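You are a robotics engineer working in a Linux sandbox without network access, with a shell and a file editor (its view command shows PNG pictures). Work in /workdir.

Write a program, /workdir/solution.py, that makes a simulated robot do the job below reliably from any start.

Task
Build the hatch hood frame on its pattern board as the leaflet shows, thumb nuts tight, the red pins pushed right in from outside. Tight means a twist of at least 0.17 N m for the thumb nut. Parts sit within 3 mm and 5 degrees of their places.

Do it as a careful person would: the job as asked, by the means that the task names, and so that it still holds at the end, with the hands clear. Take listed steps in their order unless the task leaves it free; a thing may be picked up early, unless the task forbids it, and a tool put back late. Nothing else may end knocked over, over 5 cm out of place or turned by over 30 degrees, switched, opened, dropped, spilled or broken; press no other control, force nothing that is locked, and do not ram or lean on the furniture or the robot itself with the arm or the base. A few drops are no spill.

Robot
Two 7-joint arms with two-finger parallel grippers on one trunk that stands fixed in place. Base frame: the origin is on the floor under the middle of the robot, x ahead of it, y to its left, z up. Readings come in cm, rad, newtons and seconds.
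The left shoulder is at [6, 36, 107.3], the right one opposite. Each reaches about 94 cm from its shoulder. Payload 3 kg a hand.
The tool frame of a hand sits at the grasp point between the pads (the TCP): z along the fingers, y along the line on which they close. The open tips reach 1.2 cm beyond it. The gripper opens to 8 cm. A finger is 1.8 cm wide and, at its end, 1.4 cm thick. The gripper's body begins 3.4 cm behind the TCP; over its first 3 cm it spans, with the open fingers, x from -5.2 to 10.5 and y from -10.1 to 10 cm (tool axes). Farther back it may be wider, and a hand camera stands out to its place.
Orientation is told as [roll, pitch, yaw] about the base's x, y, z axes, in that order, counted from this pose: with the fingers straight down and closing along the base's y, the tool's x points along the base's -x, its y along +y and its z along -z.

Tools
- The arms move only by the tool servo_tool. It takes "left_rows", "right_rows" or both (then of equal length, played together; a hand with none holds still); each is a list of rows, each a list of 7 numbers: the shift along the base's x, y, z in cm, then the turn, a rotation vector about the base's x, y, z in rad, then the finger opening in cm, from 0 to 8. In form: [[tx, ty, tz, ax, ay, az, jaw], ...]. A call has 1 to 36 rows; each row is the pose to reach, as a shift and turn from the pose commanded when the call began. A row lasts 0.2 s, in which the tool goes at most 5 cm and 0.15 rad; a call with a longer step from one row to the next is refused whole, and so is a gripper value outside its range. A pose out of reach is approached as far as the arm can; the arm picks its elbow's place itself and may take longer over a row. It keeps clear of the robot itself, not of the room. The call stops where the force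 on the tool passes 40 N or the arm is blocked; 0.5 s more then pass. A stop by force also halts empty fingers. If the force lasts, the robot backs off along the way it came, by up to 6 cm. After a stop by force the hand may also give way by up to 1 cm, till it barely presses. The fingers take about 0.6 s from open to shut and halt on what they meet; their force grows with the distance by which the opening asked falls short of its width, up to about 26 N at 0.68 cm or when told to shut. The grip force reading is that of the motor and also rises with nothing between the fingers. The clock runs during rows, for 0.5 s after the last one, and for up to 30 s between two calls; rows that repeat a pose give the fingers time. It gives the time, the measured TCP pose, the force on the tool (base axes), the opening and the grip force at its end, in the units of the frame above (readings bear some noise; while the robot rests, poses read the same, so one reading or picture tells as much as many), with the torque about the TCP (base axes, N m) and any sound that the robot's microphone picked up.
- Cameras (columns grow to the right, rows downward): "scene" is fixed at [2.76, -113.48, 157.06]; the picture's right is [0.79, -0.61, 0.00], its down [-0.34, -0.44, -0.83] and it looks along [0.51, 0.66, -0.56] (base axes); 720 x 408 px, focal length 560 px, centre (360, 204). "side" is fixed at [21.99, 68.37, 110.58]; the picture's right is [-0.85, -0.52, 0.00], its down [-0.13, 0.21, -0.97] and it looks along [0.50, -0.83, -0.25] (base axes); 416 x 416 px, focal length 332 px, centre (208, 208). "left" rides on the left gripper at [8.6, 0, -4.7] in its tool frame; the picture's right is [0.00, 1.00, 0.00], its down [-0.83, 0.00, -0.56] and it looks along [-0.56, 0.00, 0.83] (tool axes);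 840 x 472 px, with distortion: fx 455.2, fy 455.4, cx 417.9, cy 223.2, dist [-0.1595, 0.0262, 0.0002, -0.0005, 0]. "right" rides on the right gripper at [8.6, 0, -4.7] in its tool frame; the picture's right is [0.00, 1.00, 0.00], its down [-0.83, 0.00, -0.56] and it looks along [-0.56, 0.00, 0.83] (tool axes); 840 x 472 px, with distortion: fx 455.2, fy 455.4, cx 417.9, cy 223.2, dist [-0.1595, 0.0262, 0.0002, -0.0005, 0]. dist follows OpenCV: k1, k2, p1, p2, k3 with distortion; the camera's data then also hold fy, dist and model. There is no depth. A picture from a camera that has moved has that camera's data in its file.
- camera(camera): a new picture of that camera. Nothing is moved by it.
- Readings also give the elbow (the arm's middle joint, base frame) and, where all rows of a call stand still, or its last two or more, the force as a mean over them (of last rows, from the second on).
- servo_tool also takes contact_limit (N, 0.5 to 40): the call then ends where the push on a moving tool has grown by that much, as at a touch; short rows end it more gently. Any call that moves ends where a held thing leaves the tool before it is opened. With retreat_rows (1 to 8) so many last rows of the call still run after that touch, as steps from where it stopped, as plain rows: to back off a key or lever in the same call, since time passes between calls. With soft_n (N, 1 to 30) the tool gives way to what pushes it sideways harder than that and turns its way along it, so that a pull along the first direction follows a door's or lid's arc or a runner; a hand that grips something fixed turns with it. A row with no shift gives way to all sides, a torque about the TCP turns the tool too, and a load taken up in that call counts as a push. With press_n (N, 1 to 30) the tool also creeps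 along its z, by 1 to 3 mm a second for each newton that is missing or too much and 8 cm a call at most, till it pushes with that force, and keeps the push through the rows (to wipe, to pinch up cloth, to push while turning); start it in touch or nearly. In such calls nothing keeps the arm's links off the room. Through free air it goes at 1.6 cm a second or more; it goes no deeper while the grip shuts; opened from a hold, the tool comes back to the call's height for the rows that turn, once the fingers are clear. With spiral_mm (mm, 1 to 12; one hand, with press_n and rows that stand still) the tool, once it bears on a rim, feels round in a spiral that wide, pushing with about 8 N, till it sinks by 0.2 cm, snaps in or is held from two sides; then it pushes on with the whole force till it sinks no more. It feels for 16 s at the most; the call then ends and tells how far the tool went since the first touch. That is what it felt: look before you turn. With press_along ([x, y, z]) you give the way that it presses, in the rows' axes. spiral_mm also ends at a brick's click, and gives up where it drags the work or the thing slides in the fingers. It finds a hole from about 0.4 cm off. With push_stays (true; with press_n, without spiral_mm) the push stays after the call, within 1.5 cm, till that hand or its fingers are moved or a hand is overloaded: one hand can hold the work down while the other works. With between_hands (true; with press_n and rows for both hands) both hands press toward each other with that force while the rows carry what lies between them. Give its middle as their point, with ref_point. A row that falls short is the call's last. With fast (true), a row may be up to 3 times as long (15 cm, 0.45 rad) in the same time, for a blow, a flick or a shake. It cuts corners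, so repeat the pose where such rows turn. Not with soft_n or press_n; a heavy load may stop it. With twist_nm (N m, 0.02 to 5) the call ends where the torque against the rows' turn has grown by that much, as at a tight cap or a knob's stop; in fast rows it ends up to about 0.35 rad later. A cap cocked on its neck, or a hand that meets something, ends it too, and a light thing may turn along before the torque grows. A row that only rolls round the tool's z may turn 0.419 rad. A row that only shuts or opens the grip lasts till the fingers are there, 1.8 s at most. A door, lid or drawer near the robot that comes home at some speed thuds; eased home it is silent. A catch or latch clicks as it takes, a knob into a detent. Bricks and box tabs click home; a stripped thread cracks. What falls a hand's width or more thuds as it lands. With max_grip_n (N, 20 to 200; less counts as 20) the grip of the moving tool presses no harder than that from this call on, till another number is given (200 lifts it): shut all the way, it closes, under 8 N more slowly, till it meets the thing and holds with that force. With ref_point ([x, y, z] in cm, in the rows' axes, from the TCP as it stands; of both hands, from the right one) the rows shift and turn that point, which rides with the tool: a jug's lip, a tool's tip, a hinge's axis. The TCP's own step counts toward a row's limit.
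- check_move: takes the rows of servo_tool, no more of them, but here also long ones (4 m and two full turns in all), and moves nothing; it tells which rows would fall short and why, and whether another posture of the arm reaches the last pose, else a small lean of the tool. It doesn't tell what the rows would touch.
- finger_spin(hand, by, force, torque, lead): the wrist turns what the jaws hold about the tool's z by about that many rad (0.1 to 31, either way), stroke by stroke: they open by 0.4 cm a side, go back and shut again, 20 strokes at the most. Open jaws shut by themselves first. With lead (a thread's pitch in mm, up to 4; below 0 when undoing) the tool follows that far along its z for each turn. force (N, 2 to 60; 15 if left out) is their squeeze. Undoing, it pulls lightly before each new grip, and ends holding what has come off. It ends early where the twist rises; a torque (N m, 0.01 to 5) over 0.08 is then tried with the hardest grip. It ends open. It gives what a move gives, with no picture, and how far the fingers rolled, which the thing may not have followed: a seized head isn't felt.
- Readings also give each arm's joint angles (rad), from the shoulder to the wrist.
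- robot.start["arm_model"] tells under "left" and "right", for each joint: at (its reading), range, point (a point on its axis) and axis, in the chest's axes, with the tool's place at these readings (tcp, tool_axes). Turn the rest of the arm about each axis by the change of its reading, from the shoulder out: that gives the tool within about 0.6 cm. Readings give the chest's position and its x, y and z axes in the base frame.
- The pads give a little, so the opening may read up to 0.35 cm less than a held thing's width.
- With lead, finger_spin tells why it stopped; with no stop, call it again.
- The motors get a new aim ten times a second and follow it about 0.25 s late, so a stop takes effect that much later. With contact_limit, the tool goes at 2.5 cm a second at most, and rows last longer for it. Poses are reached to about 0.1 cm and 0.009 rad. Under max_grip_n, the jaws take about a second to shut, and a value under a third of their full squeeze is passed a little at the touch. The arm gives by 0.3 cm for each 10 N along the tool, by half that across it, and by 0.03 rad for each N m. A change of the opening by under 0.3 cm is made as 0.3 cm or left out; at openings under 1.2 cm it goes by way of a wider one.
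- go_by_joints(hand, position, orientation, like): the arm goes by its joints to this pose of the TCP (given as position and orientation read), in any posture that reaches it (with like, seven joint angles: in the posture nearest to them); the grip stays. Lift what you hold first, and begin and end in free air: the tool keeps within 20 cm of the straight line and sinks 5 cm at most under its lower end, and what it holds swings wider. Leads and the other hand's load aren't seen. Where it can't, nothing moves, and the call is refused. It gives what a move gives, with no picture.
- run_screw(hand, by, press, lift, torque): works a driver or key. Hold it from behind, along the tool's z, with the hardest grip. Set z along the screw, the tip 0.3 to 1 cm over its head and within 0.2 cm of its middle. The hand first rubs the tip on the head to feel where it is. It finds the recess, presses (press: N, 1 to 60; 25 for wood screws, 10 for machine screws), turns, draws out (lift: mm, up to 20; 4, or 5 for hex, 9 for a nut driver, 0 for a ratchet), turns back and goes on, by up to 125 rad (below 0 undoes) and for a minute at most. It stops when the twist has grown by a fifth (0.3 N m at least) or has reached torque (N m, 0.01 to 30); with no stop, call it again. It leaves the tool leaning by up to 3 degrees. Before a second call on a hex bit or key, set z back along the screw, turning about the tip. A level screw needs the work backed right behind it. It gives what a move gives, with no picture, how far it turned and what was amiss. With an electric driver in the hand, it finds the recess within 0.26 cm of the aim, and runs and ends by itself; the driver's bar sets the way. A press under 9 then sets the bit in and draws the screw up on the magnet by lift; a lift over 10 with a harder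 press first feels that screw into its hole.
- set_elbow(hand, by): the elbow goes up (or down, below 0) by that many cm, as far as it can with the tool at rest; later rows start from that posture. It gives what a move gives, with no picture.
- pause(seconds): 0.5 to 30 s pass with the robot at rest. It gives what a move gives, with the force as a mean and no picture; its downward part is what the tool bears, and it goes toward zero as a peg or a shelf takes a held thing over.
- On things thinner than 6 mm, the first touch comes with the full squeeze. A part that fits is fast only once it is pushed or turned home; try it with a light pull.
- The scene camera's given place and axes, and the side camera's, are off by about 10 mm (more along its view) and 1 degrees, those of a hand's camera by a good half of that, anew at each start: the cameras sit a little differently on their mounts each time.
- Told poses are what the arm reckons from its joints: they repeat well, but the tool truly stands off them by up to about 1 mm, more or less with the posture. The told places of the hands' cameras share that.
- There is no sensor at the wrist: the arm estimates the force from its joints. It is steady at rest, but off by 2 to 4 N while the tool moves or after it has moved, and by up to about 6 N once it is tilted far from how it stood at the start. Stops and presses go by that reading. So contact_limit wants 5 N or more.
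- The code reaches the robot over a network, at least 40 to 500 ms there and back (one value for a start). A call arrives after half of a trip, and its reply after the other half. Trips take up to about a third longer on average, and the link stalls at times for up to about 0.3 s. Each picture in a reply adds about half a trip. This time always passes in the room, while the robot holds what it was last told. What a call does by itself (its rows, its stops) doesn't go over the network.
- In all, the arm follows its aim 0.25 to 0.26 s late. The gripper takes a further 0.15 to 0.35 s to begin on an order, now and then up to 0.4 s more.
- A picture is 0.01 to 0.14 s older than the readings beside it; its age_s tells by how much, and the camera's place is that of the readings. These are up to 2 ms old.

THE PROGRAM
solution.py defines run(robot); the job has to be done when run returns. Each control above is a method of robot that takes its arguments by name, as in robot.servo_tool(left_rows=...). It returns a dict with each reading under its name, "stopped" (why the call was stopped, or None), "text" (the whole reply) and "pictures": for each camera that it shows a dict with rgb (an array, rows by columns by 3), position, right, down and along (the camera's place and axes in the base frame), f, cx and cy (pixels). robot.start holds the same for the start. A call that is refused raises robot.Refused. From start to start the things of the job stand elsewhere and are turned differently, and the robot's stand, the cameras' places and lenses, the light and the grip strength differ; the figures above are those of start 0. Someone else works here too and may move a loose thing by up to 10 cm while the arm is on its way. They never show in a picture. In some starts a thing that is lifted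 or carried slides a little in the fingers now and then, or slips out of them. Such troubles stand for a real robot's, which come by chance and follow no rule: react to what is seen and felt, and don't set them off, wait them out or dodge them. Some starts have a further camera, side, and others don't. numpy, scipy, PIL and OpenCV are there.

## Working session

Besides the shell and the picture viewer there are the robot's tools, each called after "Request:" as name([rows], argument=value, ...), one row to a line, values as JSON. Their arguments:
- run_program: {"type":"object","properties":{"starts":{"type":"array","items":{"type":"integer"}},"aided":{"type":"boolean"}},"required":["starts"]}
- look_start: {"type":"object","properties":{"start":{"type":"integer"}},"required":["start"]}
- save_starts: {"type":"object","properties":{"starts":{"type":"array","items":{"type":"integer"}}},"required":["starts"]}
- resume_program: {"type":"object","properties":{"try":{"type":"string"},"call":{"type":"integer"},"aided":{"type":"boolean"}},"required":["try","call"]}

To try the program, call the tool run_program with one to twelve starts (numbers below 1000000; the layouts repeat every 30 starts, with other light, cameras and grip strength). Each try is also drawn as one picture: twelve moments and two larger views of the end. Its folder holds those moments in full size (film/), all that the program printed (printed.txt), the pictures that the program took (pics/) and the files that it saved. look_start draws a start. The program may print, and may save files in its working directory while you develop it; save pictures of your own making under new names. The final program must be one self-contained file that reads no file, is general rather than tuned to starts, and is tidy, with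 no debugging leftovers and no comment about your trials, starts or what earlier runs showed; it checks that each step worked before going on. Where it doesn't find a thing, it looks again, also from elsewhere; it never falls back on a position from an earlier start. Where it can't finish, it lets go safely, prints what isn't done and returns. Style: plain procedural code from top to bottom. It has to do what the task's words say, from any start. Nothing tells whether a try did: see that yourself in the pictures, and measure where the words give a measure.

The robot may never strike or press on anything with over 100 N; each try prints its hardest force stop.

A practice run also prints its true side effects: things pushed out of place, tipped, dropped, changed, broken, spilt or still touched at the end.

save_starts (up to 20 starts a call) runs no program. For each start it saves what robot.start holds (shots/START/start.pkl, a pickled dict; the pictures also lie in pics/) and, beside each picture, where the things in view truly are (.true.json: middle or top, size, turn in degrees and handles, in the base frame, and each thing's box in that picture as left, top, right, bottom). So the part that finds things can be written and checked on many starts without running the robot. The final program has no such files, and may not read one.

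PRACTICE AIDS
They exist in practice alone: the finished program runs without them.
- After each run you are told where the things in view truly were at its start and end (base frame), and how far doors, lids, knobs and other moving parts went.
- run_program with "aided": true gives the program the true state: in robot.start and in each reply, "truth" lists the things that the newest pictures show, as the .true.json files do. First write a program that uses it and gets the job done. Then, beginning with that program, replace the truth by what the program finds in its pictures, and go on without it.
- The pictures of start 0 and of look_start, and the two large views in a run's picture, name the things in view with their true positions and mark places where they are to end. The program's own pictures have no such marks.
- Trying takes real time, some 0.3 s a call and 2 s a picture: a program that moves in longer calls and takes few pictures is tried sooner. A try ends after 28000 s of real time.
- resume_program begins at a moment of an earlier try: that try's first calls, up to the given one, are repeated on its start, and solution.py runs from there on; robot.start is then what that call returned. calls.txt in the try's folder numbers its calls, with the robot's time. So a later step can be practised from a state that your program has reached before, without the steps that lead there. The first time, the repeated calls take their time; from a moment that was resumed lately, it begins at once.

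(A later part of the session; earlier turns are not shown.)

```bash
cd /workdir && ls -la . src exp runs && wc -l src/*.py && cat src/1_shapes.py
```

```text
.:
total 164
drwxr-xr-x  9 agent agent  4096 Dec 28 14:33 .
drwxr-xr-x 22 root  root   4096 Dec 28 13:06 ..
-rw-r--r--  1 agent agent  1467 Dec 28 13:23 ba0.py
-rw-r--r--  1 agent agent   375 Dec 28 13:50 build.py
-rw-r--r--  1 agent agent   902 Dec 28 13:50 devkit.py
-rw-r--r--  1 agent agent  1320 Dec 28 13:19 devlib.py
drwxr-xr-x  2 agent agent  4096 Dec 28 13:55 exp
-rw-r--r--  1 agent agent  6868 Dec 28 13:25 fit0.py
-rw-r--r--  1 agent agent  1386 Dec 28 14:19 lib.py
-rw-r--r--  1 agent agent   820 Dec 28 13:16 mont.py
drwxr-xr-x  2 agent agent  4096 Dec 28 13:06 pics
drwxr-xr-x 10 agent agent  4096 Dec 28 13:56 runs
drwxr-xr-x 32 agent agent  4096 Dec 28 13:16 shots
-rw-r--r--  1 agent agent  1710 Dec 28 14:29 simworld.py
-rw-r--r--  1 agent agent 38753 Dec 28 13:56 solution.py
drwxr-xr-x  2 agent agent  4096 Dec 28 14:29 src
drwxr-xr-x  3 agent agent  4096 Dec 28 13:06 start0
-rw-r--r--  1 agent agent   805 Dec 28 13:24 t1.py
-rw-r--r--  1 agent agent  1720 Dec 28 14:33 t10.py
-rw-r--r--  1 agent agent   805 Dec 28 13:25 t2.py
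-rw-r--r--  1 agent agent  1231 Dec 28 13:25 t3.py
-rw-r--r--  1 agent agent  1379 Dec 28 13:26 t4.py
-rw-r--r--  1 agent agent  1058 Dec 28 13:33 t5.py
-rw-r--r--  1 agent agent  2318 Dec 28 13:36 t6.py
-rw-r--r--  1 agent agent  1088 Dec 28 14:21 t7.py
-rw-r--r--  1 agent agent  2767 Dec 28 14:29 t8.py
-rw-r--r--  1 agent agent   877 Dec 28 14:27 t9.py
drwxr-xr-x  2 agent agent  4096 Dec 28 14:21 tmp
-rw-r--r--  1 agent agent   687 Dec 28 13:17 truth.py
-rw-r--r--  1 agent agent   507 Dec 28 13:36 tune.py
-rw-r--r--  1 agent agent  1902 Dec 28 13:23 vis0.py

exp:
total 24
drwxr-xr-x 2 agent agent 4096 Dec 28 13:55 .
drwxr-xr-x 9 agent agent 4096 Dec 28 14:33 ..
-rw-r--r-- 1 agent agent  302 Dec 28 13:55 common.py
-rw-r--r-- 1 agent agent 1698 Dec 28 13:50 e1.py
-rw-r--r-- 1 agent agent  900 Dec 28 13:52 e2.py
-rw-r--r-- 1 agent agent 1602 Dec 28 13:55 e3.py

runs:
total 40
drwxr-xr-x 10 agent agent 4096 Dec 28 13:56 .
drwxr-xr-x  9 agent agent 4096 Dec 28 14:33 ..
drwxr-xr-x  4 agent agent 4096 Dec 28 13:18 003_start0
drwxr-xr-x  4 agent agent 4096 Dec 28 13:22 004_start0
drwxr-xr-x  4 agent agent 4096 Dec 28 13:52 005_start0
drwxr-xr-x  4 agent agent 4096 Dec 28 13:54 006_start0
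drwxr-xr-x  4 agent agent 4096 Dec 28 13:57 007_start0
drwxr-xr-x  4 agent agent 4096 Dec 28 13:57 007_start11
drwxr-xr-x  4 agent agent 4096 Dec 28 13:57 007_start14
drwxr-xr-x  4 agent agent 4096 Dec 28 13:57 007_start2

src:
total 68
drwxr-xr-x 2 agent agent  4096 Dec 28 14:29 .
drwxr-xr-x 9 agent agent  4096 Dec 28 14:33 ..
-rw-r--r-- 1 agent agent  9880 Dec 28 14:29 1_shapes.py
-rw-r--r-- 1 agent agent 12567 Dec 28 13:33 2_vision.py
-rw-r--r-- 1 agent agent  5381 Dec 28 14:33 3_arms.py
-rw-r--r-- 1 agent agent  5929 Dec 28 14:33 4_moves.py
-rw-r--r-- 1 agent agent  5895 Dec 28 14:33 5_looking.py
-rw-r--r-- 1 agent agent  7525 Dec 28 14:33 6_planning.py
  261 src/1_shapes.py
  231 src/2_vision.py
   94 src/3_arms.py
  143 src/4_moves.py
  113 src/5_looking.py
  124 src/6_planning.py
  966 total
"""Builds the hatch hood frame: pads, deck mounts, thumb nuts, bows, pins and battens.

Parts are found and measured by fitting their edges in the pictures of the hand cameras.
Lengths are in cm, angles in rad, and poses are 4 x 4 matrices in the base frame.
"""
import itertools

import cv2
import numpy as np
from numpy import pi
from numpy.linalg import inv, norm
from scipy.spatial.transform import Rotation

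X, Y, Z = np.eye(3)
HANDS = ("right", "left")
OTHER = {"right": "left", "left": "right"}


# ---------------------------------------------------------------- poses

def unit(v):
    return v / np.maximum(norm(v, axis=-1, keepdims=True), 1e-9)


def rigid(shift=(0, 0, 0), turn=(0, 0, 0)):
    pose = np.eye(4)
    pose[:3, :3] = cv2.Rodrigues(np.array(turn, float))[0]
    pose[:3, 3] = shift
    return pose


def flat(x, y, z, yaw=0.0):
    return rigid((x, y, z), (0, 0, yaw))


def frame(origin, z_axis, y_hint=None):
    """The pose at origin with this z axis and its y axis nearest to the hint."""
    z = unit(np.array(z_axis, float))
    if y_hint is None:
        y_hint = Y if abs(z[1]) < 0.9 else X
    x = unit(np.cross(y_hint, z))
    pose = rigid(origin)
    pose[:3, :3] = np.column_stack([x, np.cross(z, x), z])
    return pose


def shifted(pose, shift):
    return rigid(shift) @ pose


def turned(pose, turn, about):
    return rigid(about) @ rigid(turn=turn) @ rigid(-np.asarray(about)) @ pose


def transform(pose, points):
    return np.asarray(points, float) @ pose[:3, :3].T + pose[:3, 3]


def turn_between(start, end):
    return Rotation.from_matrix(end[:3, :3] @ start[:3, :3].T).as_rotvec()


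def between_poses(a, b, share):
    return shifted(turned(a, share * turn_between(a, b), a[:3, 3]), share * (b[:3, 3] - a[:3, 3]))


def distance(a, b):
    return norm(a[:3, 3] - b[:3, 3])


def yaw_of(pose):
    return np.arctan2(pose[1, 0], pose[0, 0])


def wrap(angle):
    return (angle + pi) % (2 * pi) - pi


# ---------------------------------------------------------------- shapes
# A shape holds edge samples (point, tangent, the normals of both faces, and a signed radius
# where the edge is the contour of a rod) and solids (pose, half sizes, round or not).

def shape(edges=(), solids=()):
    return {"edges": np.vstack([np.zeros((0, 13)), *edges]), "solids": list(solids)}


def join(*shapes):
    return shape([s["edges"] for s in shapes], [solid for s in shapes for solid in s["solids"]])


def placed(pose, body):
    edges = body["edges"].copy()
    edges[:, :12] = (edges[:, :12].reshape(-1, 3) @ pose[:3, :3].T).reshape(-1, 12)
    edges[:, :3] += pose[:3, 3]
    return shape([edges], [(pose @ at, half, is_round) for at, half, is_round in body["solids"]])


def segment(a, b, face, other_face, radius=0.0):
    a, b = np.array(a, float), np.array(b, float)
    length = norm(b - a)
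    count = int(max(1, min(length / 0.14, 12), length / 0.4))
    points = a + np.outer((np.arange(count) + 0.5) / count, b - a)
    return np.c_[points, np.tile(np.r_[unit(b - a), face, other_face, radius], (count, 1))]


def circle(centre, axis, radius, walled=False):
    at = frame(centre, axis)
    angles = np.linspace(0, 2 * pi, int(max(24, 30 * radius)), endpoint=False)
    radial = np.outer(np.cos(angles), at[:3, 0]) + np.outer(np.sin(angles), at[:3, 1])
    face = np.tile(at[:3, 2], (len(angles), 1))
    return np.c_[at[:3, 3] + radius * radial, np.cross(face, radial), face,
                 radial if walled else face, 0 * angles]


def prism_edges(corners, z0, z1):
    corners = np.array(corners, float)
    following = np.roll(corners, -1, axis=0)
    sides = unit(np.cross(np.c_[following - corners, np.zeros(len(corners))], Z))
    edges = []
    for k, (a, b) in enumerate(zip(corners, following)):
        edges += [segment([*a, z0], [*a, z1], sides[k - 1], sides[k]),
                  segment([*a, z1], [*b, z1], sides[k], Z),
                  segment([*a, z0], [*b, z0], sides[k], -Z)]
    return edges


def box_solid(xs, ys, zs):
    low, high = np.sort([xs, ys, zs], axis=1).T
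    return rigid((low + high) / 2), (high - low) / 2, False


def rod_solid(a, b, radius):
    a, b = np.array(a, float), np.array(b, float)
    return frame((a + b) / 2, b - a), np.array([radius, radius, norm(b - a) / 2]), True


def box(xs, ys, zs):
    (x0, x1), (y0, y1) = sorted(xs), sorted(ys)
    return shape(prism_edges([(x0, y0), (x1, y0), (x1, y1), (x0, y1)], *zs), [box_solid(xs, ys, zs)])


def rod(a, b, radius, caps=(False, True)):
    axis = np.subtract(b, a)
    edges = [segment(a, b, Z, Z, side * radius) for side in (1, -1)]
    edges += [circle(end, side * axis, radius, walled=True)
              for end, side, shown in zip((a, b), (-1, 1), caps) if shown]
    return shape(edges, [rod_solid(a, b, radius)])


def hole(centre, axis, radius):
    return shape([circle(centre, axis, radius)])


def surface_points(body, step=0.45):
    """Points all over the solids of a shape, to keep the arms away from."""
    clouds = []
    for at, half, is_round in body["solids"]:
        spacing = max(step, np.sort(half)[1] / 16)
        grid = np.stack(np.meshgrid(*[np.linspace(-1, 1, int(2 * h / spacing) + 2) for h in half]), -1)
        grid = grid[np.abs(grid).max(-1) == 1]
        if is_round:
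            grid[:, :2] = unit(grid[:, :2]) * np.abs(grid[:, :2]).max(1, keepdims=True)
        clouds.append(transform(at, grid * half))
    return np.vstack(clouds)


# ---------------------------------------------------------------- the kit

SIGNS = (1, -1)
CORNERS = list(itertools.product(SIGNS, SIGNS))
BOARD_THICKNESS, PAD_THICKNESS, PLATE_THICKNESS = 1.2, 1.2, 0.5
STUD_X, STUD_Y, STUD_HEIGHT = 5.8, 13.0, 3.0
FORK_OFFSET, FORK_HALF_WIDTH, PIN_HEIGHT = 5.2, 0.94, 2.2
BOW_HEIGHT, PEG_SPACING = 15.0, 5.5
NUT_HEIGHT, PIN_LENGTH, PIN_RADIUS = 2.0, 2.38, 0.74


def board_shape():
    pieces = [box((-13.5, 13.5), (-17, 17), (-BOARD_THICKNESS, 0))]
    for grow in (-0.06, 0.06):
        line = [(sx * 8.19 + (1.48 + grow) * np.cos(a), sy * 7.98 + (1.48 + grow) * np.sin(a), 0)
                for k, (sx, sy) in enumerate([(1, 1), (-1, 1), (-1, -1), (1, -1)])
                for a in np.linspace(k * pi / 2, (k + 1) * pi / 2, 5)]
        pieces.append(shape([segment(line[k - 1], line[k], Z, Z) for k in range(len(line))]))
    for sx, sy in CORNERS:
        x, y = sx * STUD_X, sy * STUD_Y
        pieces += [hole((sx * 12.2, sy * 9.0, 0.02), Z, 0.39), rod((x, y, 0), (x, y, STUD_HEIGHT), 0.26)]
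    return join(*pieces)


def pad_shape():
    top = PAD_THICKNESS
    return join(box((-13.2, 13.2), (-1.8, 1.8), (0, top)),
                *[hole((s * STUD_X, 0, top), Z, 0.345) for s in SIGNS],
                *[rod((s * 8.3, 0, top), (s * 8.3, 0, 1.9), 0.25) for s in SIGNS])


def mount_shape():
    """The origin lies under the stud hole, and x points to the fork."""
    top, fork = PLATE_THICKNESS, FORK_OFFSET
    pieces = [box((-1.4, 6.8), (-1.4, 1.4), (0, top)), hole((0, 0, top), Z, 0.345), hole((2.5, 0, top), Z, 0.345)]
    for s in SIGNS:
        pieces += [box((fork - 1.36, fork + 1.36), (s * 0.47, s * FORK_HALF_WIDTH), (top, 3.28)),
                   box((fork + s * 1.06, fork + s * 1.36), (-0.47, 0.47), (top, 1.6)),
                   hole((fork, s * FORK_HALF_WIDTH, PIN_HEIGHT), s * Y, 0.36),
                   hole((fork, s * 0.47, PIN_HEIGHT), -s * Y, 0.36)]
    return join(*pieces)


def nut_shape():
    return join(rod((0, 0, 0.5), (0, 0, NUT_HEIGHT), 1.15, caps=(True, True)),
                rod((0, 0, 0), (0, 0, 0.5), 0.75, caps=(True, False)), hole((0, 0, NUT_HEIGHT), Z, 0.32))


def bow_shape():
    """The origin lies midway between the feet, and y runs from foot to foot."""
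    bend, top = 5.0, BOW_HEIGHT
    pieces = [rod((0, bend - STUD_Y, top), (0, STUD_Y - bend, top), 1.09, caps=(False, False))]
    for s in SIGNS:
        y = s * STUD_Y
        arc = [(0, y - s * bend * (1 - np.cos(a)), top - bend * (1 - np.sin(a))) for a in np.linspace(0, pi / 2, 11)]
        line = [(0, y, 6.4)] + arc
        pieces += [rod(a, b, 1.09, caps=(False, False)) for a, b in zip(line, line[1:])]
        pieces += [rod((0, y, 3.85), (0, y, 6.35), 1.39), box((-1, 1), (y - 0.4, y + 0.4), (0, 3.2)),
                   hole((0, y + 0.4, 1.7), Y, 0.36), hole((0, y - 0.4, 1.7), -Y, 0.36)]
    pieces += [rod((0, k * PEG_SPACING, top + 1.1), (0, k * PEG_SPACING, top + 2.55), 0.27) for k in (-1, 0, 1)]
    return join(*pieces)


def pin_shape():
    """The origin lies on the face of the collar, and x points to the tip."""
    octagon = [(0.8 * np.cos(a), 0.8 * np.sin(a)) for a in np.arange(0.5, 8) * pi / 4]
    along_x = frame((0, 0, 0), X, Z)
    pieces = [rod((0, 0, 0), (PIN_LENGTH, 0, 0), 0.25), rod((-1.0, 0, 0), (-0.31, 0, 0), 0.545, caps=(False, False))]
    for back, front in ((-0.31, 0.0), (-2.55, -1.0)):
        solid = rod_solid((0, 0, back), (0, 0, front), PIN_RADIUS - 0.02)
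        pieces.append(placed(along_x, shape(prism_edges(octagon, back, front), [solid])))
    return join(*pieces)


def batten_shape():
    return join(box((-12.8, 12.8), (-1, 1), (0, 1.05)), *[hole((s * 11, 0, 1.05), Z, 0.395) for s in SIGNS])


def rack_shape():
    pieces = [box((-15.0, 15.0), (-5.66, 5.66), (0, 0.8))]
    for sx, sy in CORNERS:
        pieces += [box((sx * 11.9, sx * 14.1), (sy * 1.89, sy * 5.31), (0.8, 2.6)),
                   hole((sx * 6.0, sy * 4.46, 0.82), Z, 0.39)]
    return join(*pieces)


def leaflet_shape():
    """The leaning leaflet, from its lower edge."""
    return placed(rigid(turn=0.53 * Y), box((0, 0.6), (-21.2, 21.2), (0, 31.5)))


SHAPES = {"board": board_shape(), "pad": pad_shape(), "mount": mount_shape(), "nut": nut_shape(),
          "bow": bow_shape(), "pin": pin_shape(), "batten": batten_shape(), "rack": rack_shape(),
          "leaflet": leaflet_shape()}
CLOUDS = {kind: surface_points(body) for kind, body in SHAPES.items()}
```

```bash
cd /workdir && cat src/2_vision.py src/3_arms.py
```

```text
# ---------------------------------------------------------------- edges in pictures
# A view holds a picture, its gradients, its lens, the camera's pose ("eye") and the solids of
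# the robot that may hide things ("arms").

def make_view(picture):
    image = cv2.GaussianBlur(picture["rgb"].astype(np.float32), (0, 0), 0.7)
    axes = Rotation.from_matrix(np.column_stack([picture[k] for k in ("right", "down", "along")]))
    told = rigid(picture["position"], axes.as_rotvec())
    return {"image": image, "told": told, "eye": told, "arms": [],
            "gradients": [cv2.Scharr(image, -1, dx, 1 - dx, scale=1 / 32) for dx in (1, 0)],
            "focal": np.array([picture["f"], picture.get("fy", picture["f"])]),
            "centre": np.array([picture["cx"], picture["cy"]]),
            "dist": np.array(picture.get("dist", np.zeros(5)), float)}


def project(view, points):
    """Pixels of points that are given in the camera's frame."""
    depth = np.maximum(points[..., 2], 0.5)
    x, y = np.clip(points[..., 0] / depth, -3, 3), np.clip(points[..., 1] / depth, -3, 3)
    k1, k2, p1, p2, k3 = view["dist"]
    r = x * x + y * y
    gain = 1 + r * (k1 + r * (k2 + r * k3))
    bent = np.stack([x * gain + 2 * p1 * x * y + p2 * (r + 2 * x * x),
                     y * gain + 2 * p2 * x * y + p1 * (r + 2 * y * y)], -1)
    return bent * view["focal"] + view["centre"]


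def in_picture(view, points, border=4):
    pixels = project(view, points)
    size = np.array(view["image"].shape[1::-1])
    return (points[..., 2] > 1) & (pixels > border).all(-1) & (pixels < size - border).all(-1)


def sample(image, pixels):
    pixels = pixels.astype(np.float32)
    return cv2.remap(image, pixels[..., 0], pixels[..., 1], cv2.INTER_CUBIC, borderMode=cv2.BORDER_REPLICATE)


def hidden(points, eye, solids, grow):
    """Which points have one of the solids between them and the eye."""
    result = np.zeros(len(points), bool)
    if not solids or not len(points):
        return result
    sight = unit(points - eye)
    for at, half, is_round in solids:
        middle = at[:3, 3] - eye
        near = np.flatnonzero(~result & (middle @ middle - (sight @ middle) ** 2 < (norm(half) + 0.3) ** 2))
        if not len(near):
            continue
        start = (points[near] - at[:3, 3]) @ at[:3, :3]
        way = (eye - points[near]) @ at[:3, :3] + 1e-9
        limits = np.array([(s * (half + grow) - start) / way for s in SIGNS])
        enter, leave = limits.min(0).max(1), limits.max(0).min(1)
        if is_round:
            a, b = (way[:, :2] ** 2).sum(1), (start[:, :2] * way[:, :2]).sum(1)
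            root = np.sqrt(np.maximum(b * b - a * ((start[:, :2] ** 2).sum(1) - (half[0] + grow) ** 2), 0))
            enter, leave = np.maximum(enter, (-b - root) / a), np.minimum(leave, (-b + root) / a)
        result[near] = np.maximum(enter, 0.03 / norm(way, axis=1) * (grow > 0)) < np.minimum(leave, 1)
    return result


def outline(body, eye):
    """Points and tangents of the edges that a shape shows to an eye in its own frame."""
    edges = body["edges"]
    points, tangents, radius = edges[:, :3].copy(), edges[:, 3:6], edges[:, 12:]
    sight = eye - points
    facing = ((sight * edges[:, 6:9]).sum(1) > 0) | ((sight * edges[:, 9:12]).sum(1) > 0) | (radius[:, 0] != 0)
    across = sight - tangents * (sight * tangents).sum(1, keepdims=True)
    ratio = np.minimum(np.abs(radius) / np.maximum(norm(across, axis=1, keepdims=True), 1e-6), 1)
    points += np.abs(radius) * ratio * unit(across) + radius * np.sqrt(1 - ratio ** 2) * np.cross(tangents, unit(across))
    facing &= norm(across, axis=1) > 0.15 * norm(sight, axis=1)
    points, tangents = points[facing], tangents[facing]
    free = ~hidden(points, eye, body["solids"], -0.03)
    return points[free], tangents[free]


def visible_edges(view, body, pose, blockers):
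    """The outline of a shape, in its own frame, without what the picture misses or other things hide."""
    to_camera = inv(view["eye"]) @ pose
    points, tangents = outline(body, inv(to_camera)[:3, 3])
    keep = np.flatnonzero(in_picture(view, transform(to_camera, points)))
    world, eye = transform(pose, points[keep]), view["eye"][:3, 3]
    keep = keep[~(hidden(world, eye, view["arms"], 0.08) | hidden(world, eye, blockers, -0.08))]
    keep = keep[np.linspace(0, len(keep) - 1, min(len(keep), 700)).astype(int)]
    return points[keep], tangents[keep]


def edge_candidates(view, points, tangents, reach):
    """Across each expected edge: the normal in the picture, and the offset and strength of the edges there."""
    pixels = project(view, points)
    along = unit(project(view, points + 0.01 * tangents) - pixels)
    normal = along[:, ::-1] * (-1, 1)
    steps = np.arange(-reach - 1, reach + 2.0)
    line = pixels[:, None] + steps[:, None] * normal[:, None]
    gx, gy = (sum(sample(g, line + k * along[:, None]) for k in (-1.5, 0, 1.5)) / 3 for g in view["gradients"])
    across, lengthwise = (((gx * d[:, :1, None] + gy * d[:, 1:, None]) ** 2).mean(2) for d in (normal, along))
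    strength = np.maximum(across - 3 * lengthwise, 0) / (across + lengthwise + 9)
    before, here, after = (np.log(across[:, k:k + len(steps) - 2] + 1e-3) for k in range(3))
    peak = (here >= before) & (here > after)
    offsets = steps[1:-1] + peak * 0.5 * (before - after) / np.minimum(before - 2 * here + after, -1e-6)
    return normal, offsets, strength[:, 1:-1] * peak


def settle(x, jacobian, offsets, strength, widths):
    """Draws the parameters to the nearest edges, ever more narrowly. Returns them and each point's match."""
    rows = np.arange(len(offsets))
    for width in widths:
        misses = offsets - (jacobian @ x)[:, None]
        weights = strength / (1 + (misses / width) ** 2) ** 2
        best = weights.argmax(1)
        weighted = jacobian.T * weights[rows, best] / (2.0 + width ** 2)
        x = np.linalg.solve(weighted @ jacobian + np.eye(len(x)), weighted @ offsets[rows, best])
    return x, (strength * np.exp(-0.5 * ((offsets - (jacobian @ x)[:, None]) / 1.1) ** 2)).max(1)


def promising_starts(jacobian, offsets, strength, reach):
    """Among random parameters, a few distinct ones that put the outline near many edges."""
    trials = np.random.default_rng(0).normal(size=(2500, jacobian.shape[1]))
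    nearness = cv2.GaussianBlur(cv2.dilate(strength.astype(np.float32), np.ones((1, 1 + 2 * (reach // 12 + 1)))), (5, 1), 0)
    nearness = np.pad(nearness, ((0, 0), (1, 1)))
    rows = np.arange(0, len(offsets), 1 + len(offsets) // 500)
    shifts = trials @ jacobian[rows].T + offsets[rows, reach]
    columns = np.clip(np.rint(shifts - 2 * offsets[rows, reach]).astype(int) + reach + 1, 0, 2 * reach + 2)
    starts = []
    for k in np.argsort(-nearness[rows, columns].sum(1))[:80]:
        if len(starts) < 8 and all(np.abs(shifts[k] - shifts[j]).mean() > 0.08 * reach for j in starts):
            starts.append(k)
    return list(trials[starts])


def fit(body, views, place, spread, blockers=()):
    """Finds the parameters that lay a shape's outline on the edges in the views.

    place(parameters) gives the shape's pose as each view has it; the parameters are expected
    within about spread of zero. Also returns the share of the outline that met an edge, and
    the number of outline points in sight.
    """
    spread = np.array(spread, float)
    x, match = np.zeros(len(spread)), np.zeros(0)
    for stage in range(3):
        def to_cameras(at):
            return [inv(view["eye"]) @ pose for view, pose in zip(views, place(at * spread))]

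        poses, nudged = to_cameras(x), [to_cameras(x + 0.01 * e) for e in np.eye(len(x))]
        seen = []
        for k, view in enumerate(views):
            points, tangents = visible_edges(view, body, view["eye"] @ poses[k], blockers)
            if len(points) >= 5:
                here = transform(poses[k], points)
                flow = [project(view, transform(other[k], points)) - project(view, here) for other in nudged]
                seen.append((view, here, tangents @ poses[k][:3, :3].T, np.stack(flow, -1) / 0.01))
        if not seen:
            return x * spread, 0.0, 0
        typical = np.median(np.concatenate([norm(flow, axis=(1, 2)) for *_, flow in seen]))
        reach = int(np.clip(2.2 * typical, 5, (60, 9, 5)[stage]))
        found = [edge_candidates(view, points, tangents, reach) for view, points, tangents, _ in seen]
        jacobian = np.vstack([np.einsum("ni,nik->nk", f[0], s[3]) for f, s in zip(found, seen)])
        offsets, strength = (np.vstack([f[k] for f in found]) for k in (1, 2))
        offsets += (jacobian @ x)[:, None]
        fine = [2.0, 1.5, 1.2, 1.0, 1.0]
        results = [settle(x, jacobian, offsets, strength, fine)]
        if stage < 2:
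            results.append(settle(x, jacobian, offsets, strength, [*np.geomspace(reach, 2.5, 7), *fine]))
        if stage == 0 and reach > 5:
            results += [settle(start, jacobian, offsets, strength, [2 + reach / 10, 2.5, *fine])
                        for start in promising_starts(jacobian, offsets, strength, reach)]
        x, match = max(results, key=lambda r: r[1].sum() - 0.3 * r[0] @ r[0])
    return x * spread, float(match.mean()), len(match)


def fit_pose(body, views, guess, spread, blockers=(), pivot=(0, 0, 0)):
    """Refines a pose by shifts along, and turns about, the shape's own axes through the pivot."""
    free = np.flatnonzero(spread)

    def pose_for(values):
        change = np.zeros(6)
        change[free] = values
        return guess @ rigid(np.add(pivot, change[:3]), change[3:]) @ rigid(np.negative(pivot))

    values, quality, count = fit(body, views, lambda v: [pose_for(v)] * len(views), np.array(spread)[free], blockers)
    return pose_for(values), quality, count


# ---------------------------------------------------------------- searching the bench

def edge_map(views, area, height, scale):
    """The edges that the views agree on at one height, seen from above, by their doubled angle."""
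    xs, ys = (np.arange(low, high, 1 / scale) for low, high in area)
    grid = np.stack(np.meshgrid(xs, ys, [height], indexing="ij"), -1)[:, :, 0]
    total, weight = np.zeros((len(xs), len(ys), 2), np.float32), np.zeros((len(xs), len(ys)), np.float32)
    for view in views:
        points = transform(inv(view["eye"]), grid)
        coarse = grid[::4, ::4]
        free = ~hidden(coarse.reshape(-1, 3), view["eye"][:3, 3], view["arms"], 0.3).reshape(coarse.shape[:2])
        usable = in_picture(view, points) & np.kron(free, np.ones((4, 4), bool))[:len(xs), :len(ys)]
        usable = cv2.erode(usable.astype(np.float32), np.ones((3, 3))) * np.minimum(1, (40 / norm(points, axis=2)) ** 3)
        image = sample(view["image"], project(view, points))
        gx, gy = (cv2.Scharr(image, -1, dx, 1 - dx, scale=1 / 32) for dx in (0, 1))
        xx, yy, xy = (gx * gx).mean(2), (gy * gy).mean(2), (gx * gy).mean(2)
        total += np.dstack([xx - yy, 2 * xy]) * (usable / (xx + yy + 60))[..., None]
        weight += usable
    return total / np.maximum(weight, 0.5)[..., None]


def search(body, views, area, base, yaws, count, scale=7):
    """The likeliest poses of a shape that rests at height base, with their scores."""
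    points, tangents = outline(body, 1000 * Z)
    levels = np.round(points[:, 2], 1)
    common = [z for z in np.unique(levels) if np.mean(levels == z) > 0.15]
    maps = {z: edge_map(views, area, base + z, scale) for z in common}
    half = int(norm(points[:, :2], axis=1).max() * scale) + 2
    scores = []
    for yaw in yaws:
        score = 0
        for z in common:
            cells = np.rint(transform(flat(0, 0, 0, yaw), points[levels == z])[:, :2] * scale).astype(int) + half
            doubled = 2 * (np.arctan2(tangents[levels == z, 1], tangents[levels == z, 0]) + yaw + pi / 2)
            for k, wave in enumerate((np.cos, np.sin)):
                kernel = np.zeros((2 * half + 1, 2 * half + 1), np.float32)
                np.add.at(kernel, tuple(cells.T), wave(doubled))
                score = score + cv2.filter2D(maps[z][..., k], -1, kernel, borderType=cv2.BORDER_CONSTANT)
        scores.append(score / np.isin(levels, common).sum())
    best, which = np.max(scores, 0), np.argmax(scores, 0)
    found = []
    for _ in range(count):
        i, j = np.unravel_index(best.argmax(), best.shape)
        found.append((flat(area[0][0] + i / scale, area[1][0] + j / scale, base, yaws[which[i, j]]), float(best[i, j])))
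        cv2.circle(best, (int(j), int(i)), int(1.2 * scale), -1, -1)
    return found


# ---------------------------------------------------------------- the arms

SHOULDERS = {"right": np.array([6.0, -36.0, 107.3]), "left": np.array([6.0, 36.0, 107.3])}
UPPER_ARM, FOREARM, FOREARM_KINK, WRIST_BACK, WRIST_OFFSET = 32.66, 39.28, 0.212, 20.7, 8.8
LONGEST_SPAN = 71.4
ROLL_MIDDLE, ROLL_RANGE = {"right": 0.785, "left": -0.785}, 2.86
FINGERS_DOWN = rigid(turn=pi * Y)
CAMERA = frame((8.6, 0, -4.75), (-0.5624, 0, 0.8269)) @ flat(0, 0, 0, pi / 2)
CAMERA_SOLIDS = [rod_solid((2.8, 0, -9.3), (8.6, 0, -6.9), 0.7), (CAMERA @ rigid(-1.05 * Z), np.array([1.5, 1.45, 1.15]), False)]
HAND_SOLIDS = {hand: [box_solid((-2.2, 2.2), (-10.1, 10.1), (-6.5, -3.4)), box_solid((-3.2, 3.2), (-10.2, 10.2), (-10.8, -6.5)),
                      box_solid((-5.2, -2.2), (-1.7, 1.7), (-8.1, -4.5)), box_solid((-1, 1), (0, 13 * side), (-11.3, -9.5)),
                      box_solid((-2.5, 2.5), (0, -8.8 * side), (-15.5, -10.8)), rod_solid((0, 0, -10.8), (0, 0, -16), 4.5)]
               for hand, side in zip(HANDS, SIGNS)}


def hand_pose(position, yaw=0.0, lean=(0, 0, 0)):
    """A hand that points down with this yaw, and is then leaned by a turn about a level axis."""
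    return rigid(position, lean) @ flat(0, 0, 0, yaw) @ FINGERS_DOWN


def posture(hand, pose):
    """How the arm stands with its forearm untwisted: elbow, wrist frame, span of the arm, roll of the hand, bend of the wrist."""
    shoulder, fingers = SHOULDERS[hand], pose[:3, 2]
    to_flange = pose[:3, 3] - WRIST_BACK * fingers - shoulder
    out = unit(to_flange - fingers * (to_flange @ fingers))
    wrist = shoulder + to_flange - WRIST_OFFSET * out
    span, line = norm(wrist - shoulder), unit(wrist - shoulder)
    along = min((span ** 2 + UPPER_ARM ** 2 - FOREARM ** 2) / (2 * span), UPPER_ARM)
    elbow = shoulder + along * line - np.sqrt(UPPER_ARM ** 2 - along ** 2) * unit(fingers - line * (fingers @ line))
    roll = ROLL_MIDDLE[hand] + wrap(np.arctan2(-out @ pose[:3, 1], -out @ pose[:3, 0]) - ROLL_MIDDLE[hand])
    bend = np.arctan2((wrist - elbow) @ out, (wrist - elbow) @ fingers) - FOREARM_KINK
    return elbow, frame(wrist, fingers, np.cross(out, fingers)), span, roll, bend


def reachable(hand, pose, spare=0.0):
    _, wrist, span, roll, bend = posture(hand, pose)
    return (26 < span < LONGEST_SPAN - spare and abs(roll - ROLL_MIDDLE[hand]) < ROLL_RANGE - 0.2 - 0.2 * spare
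            and bend > -0.3 and abs(wrist[2, 1]) < 0.88 - 0.1 * spare and wrist[2, 0] > -0.9)


def finger_solids(opening):
    return [box_solid((-width, width), (s * opening / 2, s * (opening / 2 + thickness)), zs) for s in SIGNS
            for width, thickness, zs in ((0.9, 1.4, (-0.5, 1.2)), (1.0, 2.0, (-1.8, -0.5)), (1.05, 2.6, (-3.4, -1.8)))]


def arm_solids(hand, pose):
    """The solids from the gripper's body up to the elbow."""
    elbow, wrist, *_ = posture(hand, pose)
    centre, side, back = wrist[:3, 3], wrist[:3, 1], unit(elbow - wrist[:3, 3])
    housing = box_solid((-13.2, 0), (-4.6, 4.6), (-8.2, 5.1))
    return [(pose @ at, half, is_round) for at, half, is_round in HAND_SOLIDS[hand] + CAMERA_SOLIDS] + [
        (wrist @ housing[0], *housing[1:]), rod_solid(centre - 5.6 * side, centre + 12.5 * side, 5.4),
        rod_solid(centre + 8.5 * side, centre + 5 * side + 20 * back, 4.2), rod_solid(centre + 14 * back, elbow, 6.5)]


def gap(solids, points, limit=3.0):
    """The least distance from the points to the solids, if under the limit; below zero for a point inside."""
    centres = np.array([at[:3, 3] for at, _, _ in solids])
    radii = np.array([norm(half) for _, half, _ in solids]) + limit
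    points = points[((points > (centres - radii[:, None]).min(0)) & (points < (centres + radii[:, None]).max(0))).all(1)]
    near = (points ** 2).sum(1) - 2 * centres @ points.T < (radii ** 2 - (centres ** 2).sum(1))[:, None]
    for (at, half, is_round), mask in zip(solids, near):
        if mask.any():
            local = np.abs((points[mask] - at[:3, 3]) @ at[:3, :3])
            if is_round:
                local[:, 0], local[:, 1] = np.hypot(local[:, 0], local[:, 1]), -9
            beyond = local - half
            limit = min(limit, (norm(np.maximum(beyond, 0), axis=1) + np.minimum(beyond.max(1), 0)).min())
    return limit


def lowest(solids):
    return min(at[2, 3] - (np.hypot(*at[2, :2]) * half[0] + abs(at[2, 2]) * half[2] if is_round else np.abs(at[2, :3]) @ half)
               for at, half, is_round in solids)


def yaw_and_lean(hand, pose):
    """The arguments of hand_pose for this pose, with the yaw counted within the range of the wrist."""
    axis = np.cross(-Z, pose[:3, 2])
    lean = unit(axis) * np.arctan2(norm(axis), -pose[2, 2])
    yaw = yaw_of(rigid(turn=-lean) @ pose @ FINGERS_DOWN)
    x, y, _ = pose[:3, 3] - SHOULDERS[hand]
    expected = np.arctan2(y, x) + posture(hand, pose)[3]
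    return expected + wrap(yaw - expected), lean


def between(hand, start, end, step, turn):
    """Poses from start, which is left out, to end, at most step and turn apart."""
    (yaw0, lean0), (yaw1, lean1) = yaw_and_lean(hand, start), yaw_and_lean(hand, end)
    count = int(max(distance(start, end) / step, (abs(yaw1 - yaw0) + norm(lean1 - lean0)) / turn)) + 1
    return [hand_pose(start[:3, 3] + t * (end[:3, 3] - start[:3, 3]), yaw0 + t * (yaw1 - yaw0), lean0 + t * (lean1 - lean0))
            for t in np.arange(1, count + 1) / count]
```

```bash
cd /workdir && cat src/4_moves.py src/5_looking.py
```

```text
# ---------------------------------------------------------------- moving

rig = {}  # the robot, its latest readings, and for each hand its pose, its opening, its load and its camera's true place


def reading(hand, name):
    return np.array(rig["readings"][f"{hand}_{name}"], float)


def read_pose(hand):
    turn = Rotation.from_euler("xyz", reading(hand, "orientation")).as_rotvec()
    return rigid(reading(hand, "position"), turn) @ FINGERS_DOWN


def tool(hand):
    return rig["pose"][hand]


def command(name, **arguments):
    """Calls the robot. The coarse pose readings replace the expected poses only where they clearly differ."""
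    reply = getattr(rig["robot"], name)(**arguments)
    rig["readings"].update(reply)
    for hand in HANDS:
        read = read_pose(hand)
        if distance(read, tool(hand)) > 0.25 or norm(turn_between(read, tool(hand))) > 0.015:
            rig["pose"][hand] = read
    return reply


def play(hand, poses, **options):
    """Runs the hand through the poses, a row for each. Returns why it stopped, or None."""
    for k in range(0, len(poses), 36):
        start, batch = tool(hand), poses[k:k + 36]
        rows = [[*(pose[:3, 3] - start[:3, 3]), *turn_between(start, pose), rig["opening"][hand]] for pose in batch]
        rig["pose"][hand] = batch[-1]
        stopped = command("servo_tool", **{f"{hand}_rows": np.round(rows, 4).tolist()}, **options)["stopped"]
        if stopped:
            rig["pose"][hand] = read_pose(hand)
            return stopped
    return None


def move(hand, *targets, step=3.0, turn=0.12, **options):
    """Straight moves from target to target."""
    poses = [tool(hand)]
    for target in targets:
        poses += between(hand, poses[-1], target, step, turn)
    return play(hand, poses[1:] + poses[-1:], **options)


def set_fingers(hand, opening, **options):
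    rig["opening"][hand] = opening
    play(hand, [tool(hand)] * 3, **options)
    return float(reading(hand, "finger_gap"))


# ---------------------------------------------------------------- keeping clear

things = []  # what stands on the bench: kind, pose, and whether it has been built in
bench = {}  # the height of the top, and the board


class Trouble(Exception):
    """A step did not work."""


def robot_solids(hand, pose, opening):
    return [(pose @ at, half, is_round) for at, half, is_round in finger_solids(opening)] + arm_solids(hand, pose)


def obstacles(hand, *left_out):
    """Points on all things but the ones left out, and on the other arm."""
    other = OTHER[hand]
    arm = surface_points(shape(solids=robot_solids(other, tool(other), rig["opening"][other])), 2.0)
    return np.vstack([arm] + [transform(thing["pose"], CLOUDS[thing["kind"]]) for thing in things
                              if not any(thing is one for one in left_out)])


def room(hand, pose, opening, points, load=()):
    """The room that is left round the arm, beyond a margin that grows from the fingers to the elbow."""
    solids = robot_solids(hand, pose, opening)
    groups = [(solids[:6], 0.05), (solids[6:-4], 0.35), (solids[-4:], 1.3)]
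    if load:
        groups.append(([(pose @ at, half, is_round) for at, half, is_round in load], 0.0))
    return min(min(gap(group, points), lowest(group) - bench["top"]) - margin for group, margin in groups)


def within_reach(hand, pose):
    """The pose, drawn toward the shoulder as far as the arm needs."""
    inward = unit((SHOULDERS[hand] - pose[:3, 3]) * (1, 1, 0))
    return shifted(pose, inward * 1.2 * max(0.0, posture(hand, pose)[2] - LONGEST_SPAN + 0.5))


def route(hand, start, goal, opening, points, load=()):
    """The corners of the lowest free way from start to goal, or None."""
    def ends(pose):
        return room(hand, pose, opening, points, load) - 0.1

    def free(corners):
        for a, b in zip(corners, corners[1:]):
            for pose in between(hand, a, b, 1.5, 0.12):
                wanted = min(1.0, start_room + 0.15 * distance(pose, start), goal_room + 0.15 * distance(pose, goal))
                if not reachable(hand, pose, -0.6) or room(hand, pose, opening, points, load) < wanted:
                    return False
        return True

    start_room, goal_room = ends(start), ends(goal)
    if free([start, goal]):
        return [goal]
    for out_start, out_goal in ((0, 0), (8, 0), (0, 8), (8, 8)):
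        first, last = (shifted(pose, out * unit(-pose[:3, 2] * (1, 1, 0) + 0.02 * unit(SHOULDERS[hand] - pose[:3, 3])))
                       for pose, out in ((start, out_start), (goal, out_goal)))
        for lift in (0, 2, 4.5, 7.5, 11, 15, 19, 24):
            height = max(start[2, 3], goal[2, 3]) + lift
            tops = [within_reach(hand, shifted(pose, (height - pose[2, 3]) * Z)) for pose in (first, last)]
            if height < bench["top"] + 42 and free([start, first, *tops, last, goal]):
                return [first, *tops, last, goal]
    return None


def raise_elbow(hand):
    """The clearances are reckoned with the elbow up, so it is put back there once it has drifted."""
    if norm(reading(hand, "elbow") - posture(hand, tool(hand))[0]) > 5:
        command("set_elbow", hand=hand, by=30)


def travel(hand, goal):
    """Takes the hand, with what it holds, to the goal by a free way."""
    held = rig["held"][hand]
    load = placed(held["in_hand"], SHAPES[held["kind"]])["solids"] if held else ()
    corners = route(hand, tool(hand), goal, rig["opening"][hand], obstacles(hand, held), load)
    if corners is None:
        raise Trouble(f"there is no free way for the {hand} hand")
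    stopped = move(hand, *corners, step=2.0 if held else 3.5)
    raise_elbow(hand)
    if stopped or distance(tool(hand), goal) > 0.4 or norm(turn_between(tool(hand), goal)) > 0.03:
        raise Trouble(f"the {hand} hand did not get through ({stopped})")


def park(hand):
    travel(hand, hand_pose((42, 1.15 * SHOULDERS[hand][1], bench["top"] + 33)))


# ---------------------------------------------------------------- looking

def view_from(hand, picture):
    view = make_view(picture)
    view["hand"], view["eye"] = hand, view["told"] @ rig["camera_error"][hand]
    own, other = (robot_solids(h, tool(h), float(reading(h, "finger_gap"))) for h in (hand, OTHER[hand]))
    view["arms"] = own[:7] + other
    return view


def look(hand):
    """A new view. The camera's told place is finer than the pose readings, so it also gives the hand's pose."""
    view = view_from(hand, command("camera", camera=hand)["pictures"][hand])
    offsets = rig["camera_offsets"][hand]
    offset = inv(read_pose(hand) @ CAMERA) @ view["told"]
    offsets.append(np.r_[offset[:3, 3], turn_between(np.eye(4), offset)])
    mean = np.mean(offsets[:12], axis=0)
    view["tool"] = view["told"] @ inv(CAMERA @ rigid(mean[:3], mean[3:]))
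    rig["pose"][hand] = between_poses(tool(hand), view["tool"], 0.5)
    return view


def viewpoint(target, reach, yaw=0.0, lean=(0, 0, 0)):
    """The pose in which a hand's camera has the target in the middle of its picture, from that far."""
    pose = hand_pose((0, 0, 0), yaw, lean)
    return shifted(pose, np.asarray(target) - transform(pose @ CAMERA, reach * Z))


def calibrate(views, guess):
    """Finds the board, and how each hand's camera truly sits, from views of the board."""
    for spread in ([0.5, 0.5, 0.5, 0.02], [0.15, 0.15, 0.15, 0.005]):
        def split(x):
            errors = {hand: rig["camera_error"][hand] @ rigid(x[4 + 6 * k:7 + 6 * k], x[7 + 6 * k:10 + 6 * k])
                      for k, hand in enumerate(HANDS)}
            return guess @ flat(*x[:4]), errors

        def place(x):
            pose, errors = split(x)
            return [view["eye"] @ inv(view["told"] @ errors[view["hand"]]) @ pose for view in views]

        camera_spread = 2 * ([spread[0]] * 3 + [spread[3] / 2] * 3)
        values, quality, _ = fit(SHAPES["board"], views, place, spread + camera_spread)
        guess, rig["camera_error"] = split(values)
        for view in views:
            view["eye"] = view["told"] @ rig["camera_error"][view["hand"]]
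    return guess, quality


PAINTED = {"pad": [(x, y, PAD_THICKNESS) for x in (-11, -3, 0, 3, 11) for y in (-1, 1)],
           "batten": [(x, y, 1.05) for x in (-9, -5, 0, 5, 9) for y in (-0.5, 0.5)],
           "nut": [(0.7 * sx, 0.4 * sy, NUT_HEIGHT) for sx, sy in CORNERS],
           "pin": [(x, y, 0) for x in (-2.0, -1.5) for y in (-0.3, 0.3)],
           "mount": [(x, y, PLATE_THICKNESS) for x in (-0.8, 1.2) for y in (-0.8, 0.8)]}
HOLES = {"pad": [(s * STUD_X, 0, PAD_THICKNESS) for s in SIGNS], "batten": [(s * 11, 0, 1.05) for s in SIGNS],
         "mount": [(x, 0, PLATE_THICKNESS) for x in (0, 2.5)]}
COLOURS = {"pad": lambda r, g, b: (r > 1.25 * g) & (r < 2.3 * g) & (g > b),
           "batten": lambda r, g, b: (g > 140) & (b > 0.7 * r),
           "nut": lambda r, g, b: (g < 95) & (r < 1.4 * g),
           "pin": lambda r, g, b: (r > 1.8 * g) & (b > 0.75 * g),
           "mount": lambda r, g, b: (r < 1.5 * g) & (g < 1.3 * r) & (r < 1.7 * b)}


def solids_near(pose, *left_out):
    """The solids of the things that may hide something at this pose."""
    return [(thing["pose"] @ at, half, is_round) for thing in things
            if thing["kind"] not in ("board", "leaflet") and not any(thing is one for one in left_out)
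            and distance(thing["pose"], pose) < (40 if thing["kind"] == "bow" else 20)
            for at, half, is_round in SHAPES[thing["kind"]]["solids"]]


def colour_share(kind, views, pose, blockers):
    """The share of a few spots on a part that have its colour, times the share of its holes that look dark."""
    def colours(view, spots):
        spots = transform(pose, spots)
        seen = transform(inv(view["eye"]), spots)
        free = in_picture(view, seen) & ~hidden(spots, view["eye"][:3, 3], view["arms"] + blockers + own, 0.05)
        return sample(view["image"], project(view, seen)[None])[0][free]

    if kind not in PAINTED:
        return 1.0
    own = [] if kind == "pin" else placed(pose @ rigid(-0.1 * Z), SHAPES[kind])["solids"]
    painted, dark = [], []
    for view in views:
        painted += list(COLOURS[kind](*colours(view, PAINTED[kind]).T))
        for centre in HOLES.get(kind, ()):
            spots = colours(view, np.add(centre, [(0, 0, 0), (0, 0.7, 0), (0, -0.7, 0)])).mean(1)
            dark += [spots[0] < 0.8 * spots[1:].min()] if len(spots) == 3 else []
    return np.mean(painted or 0) * np.mean(dark + [True])


def nearest_views(views, pose, count):
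    """The views that show a place best."""
    def rank(view):
        seen = transform(inv(view["eye"]), pose[:3, 3])
        covered = hidden(pose[None, :3, 3], view["eye"][:3, 3], view["arms"], 0.5)[0]
        return norm(seen) * (1 if in_picture(view, seen, 25) and not covered else 3)
    return sorted(views, key=rank)[:count]


def candidates(kind, views, area, level, count, *left_out):
    """Places where a part of this kind may rest on a level, each with its quality, the best first."""
    yaws = {"nut": [0.0], "pad": np.arange(-pi / 2, pi / 2, 0.02), "batten": np.arange(-pi / 2, pi / 2, 0.02),
            "rack": np.arange(-0.5, 0.5, 0.02)}.get(kind, np.arange(-pi, pi, 0.1))
    found = []
    for pose, _ in search(SHAPES[kind], views, area, level + PIN_RADIUS * (kind == "pin"), yaws, count):
        blockers, best = solids_near(pose, *left_out), nearest_views(views, pose, 4)
        if colour_share(kind, best, pose, blockers) > 0.1:
            spread = [0.2, 0.2, 0.05, 0, 0, {"nut": 0, "pin": 0.06, "mount": 0.05}.get(kind, 0.015)]
            pose, quality, seen = fit_pose(SHAPES[kind], best, pose, spread, blockers)
            found.append((quality * colour_share(kind, best, pose, blockers) * min(1, seen / 60), pose))
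    return sorted(found, key=lambda entry: -entry[0])
```

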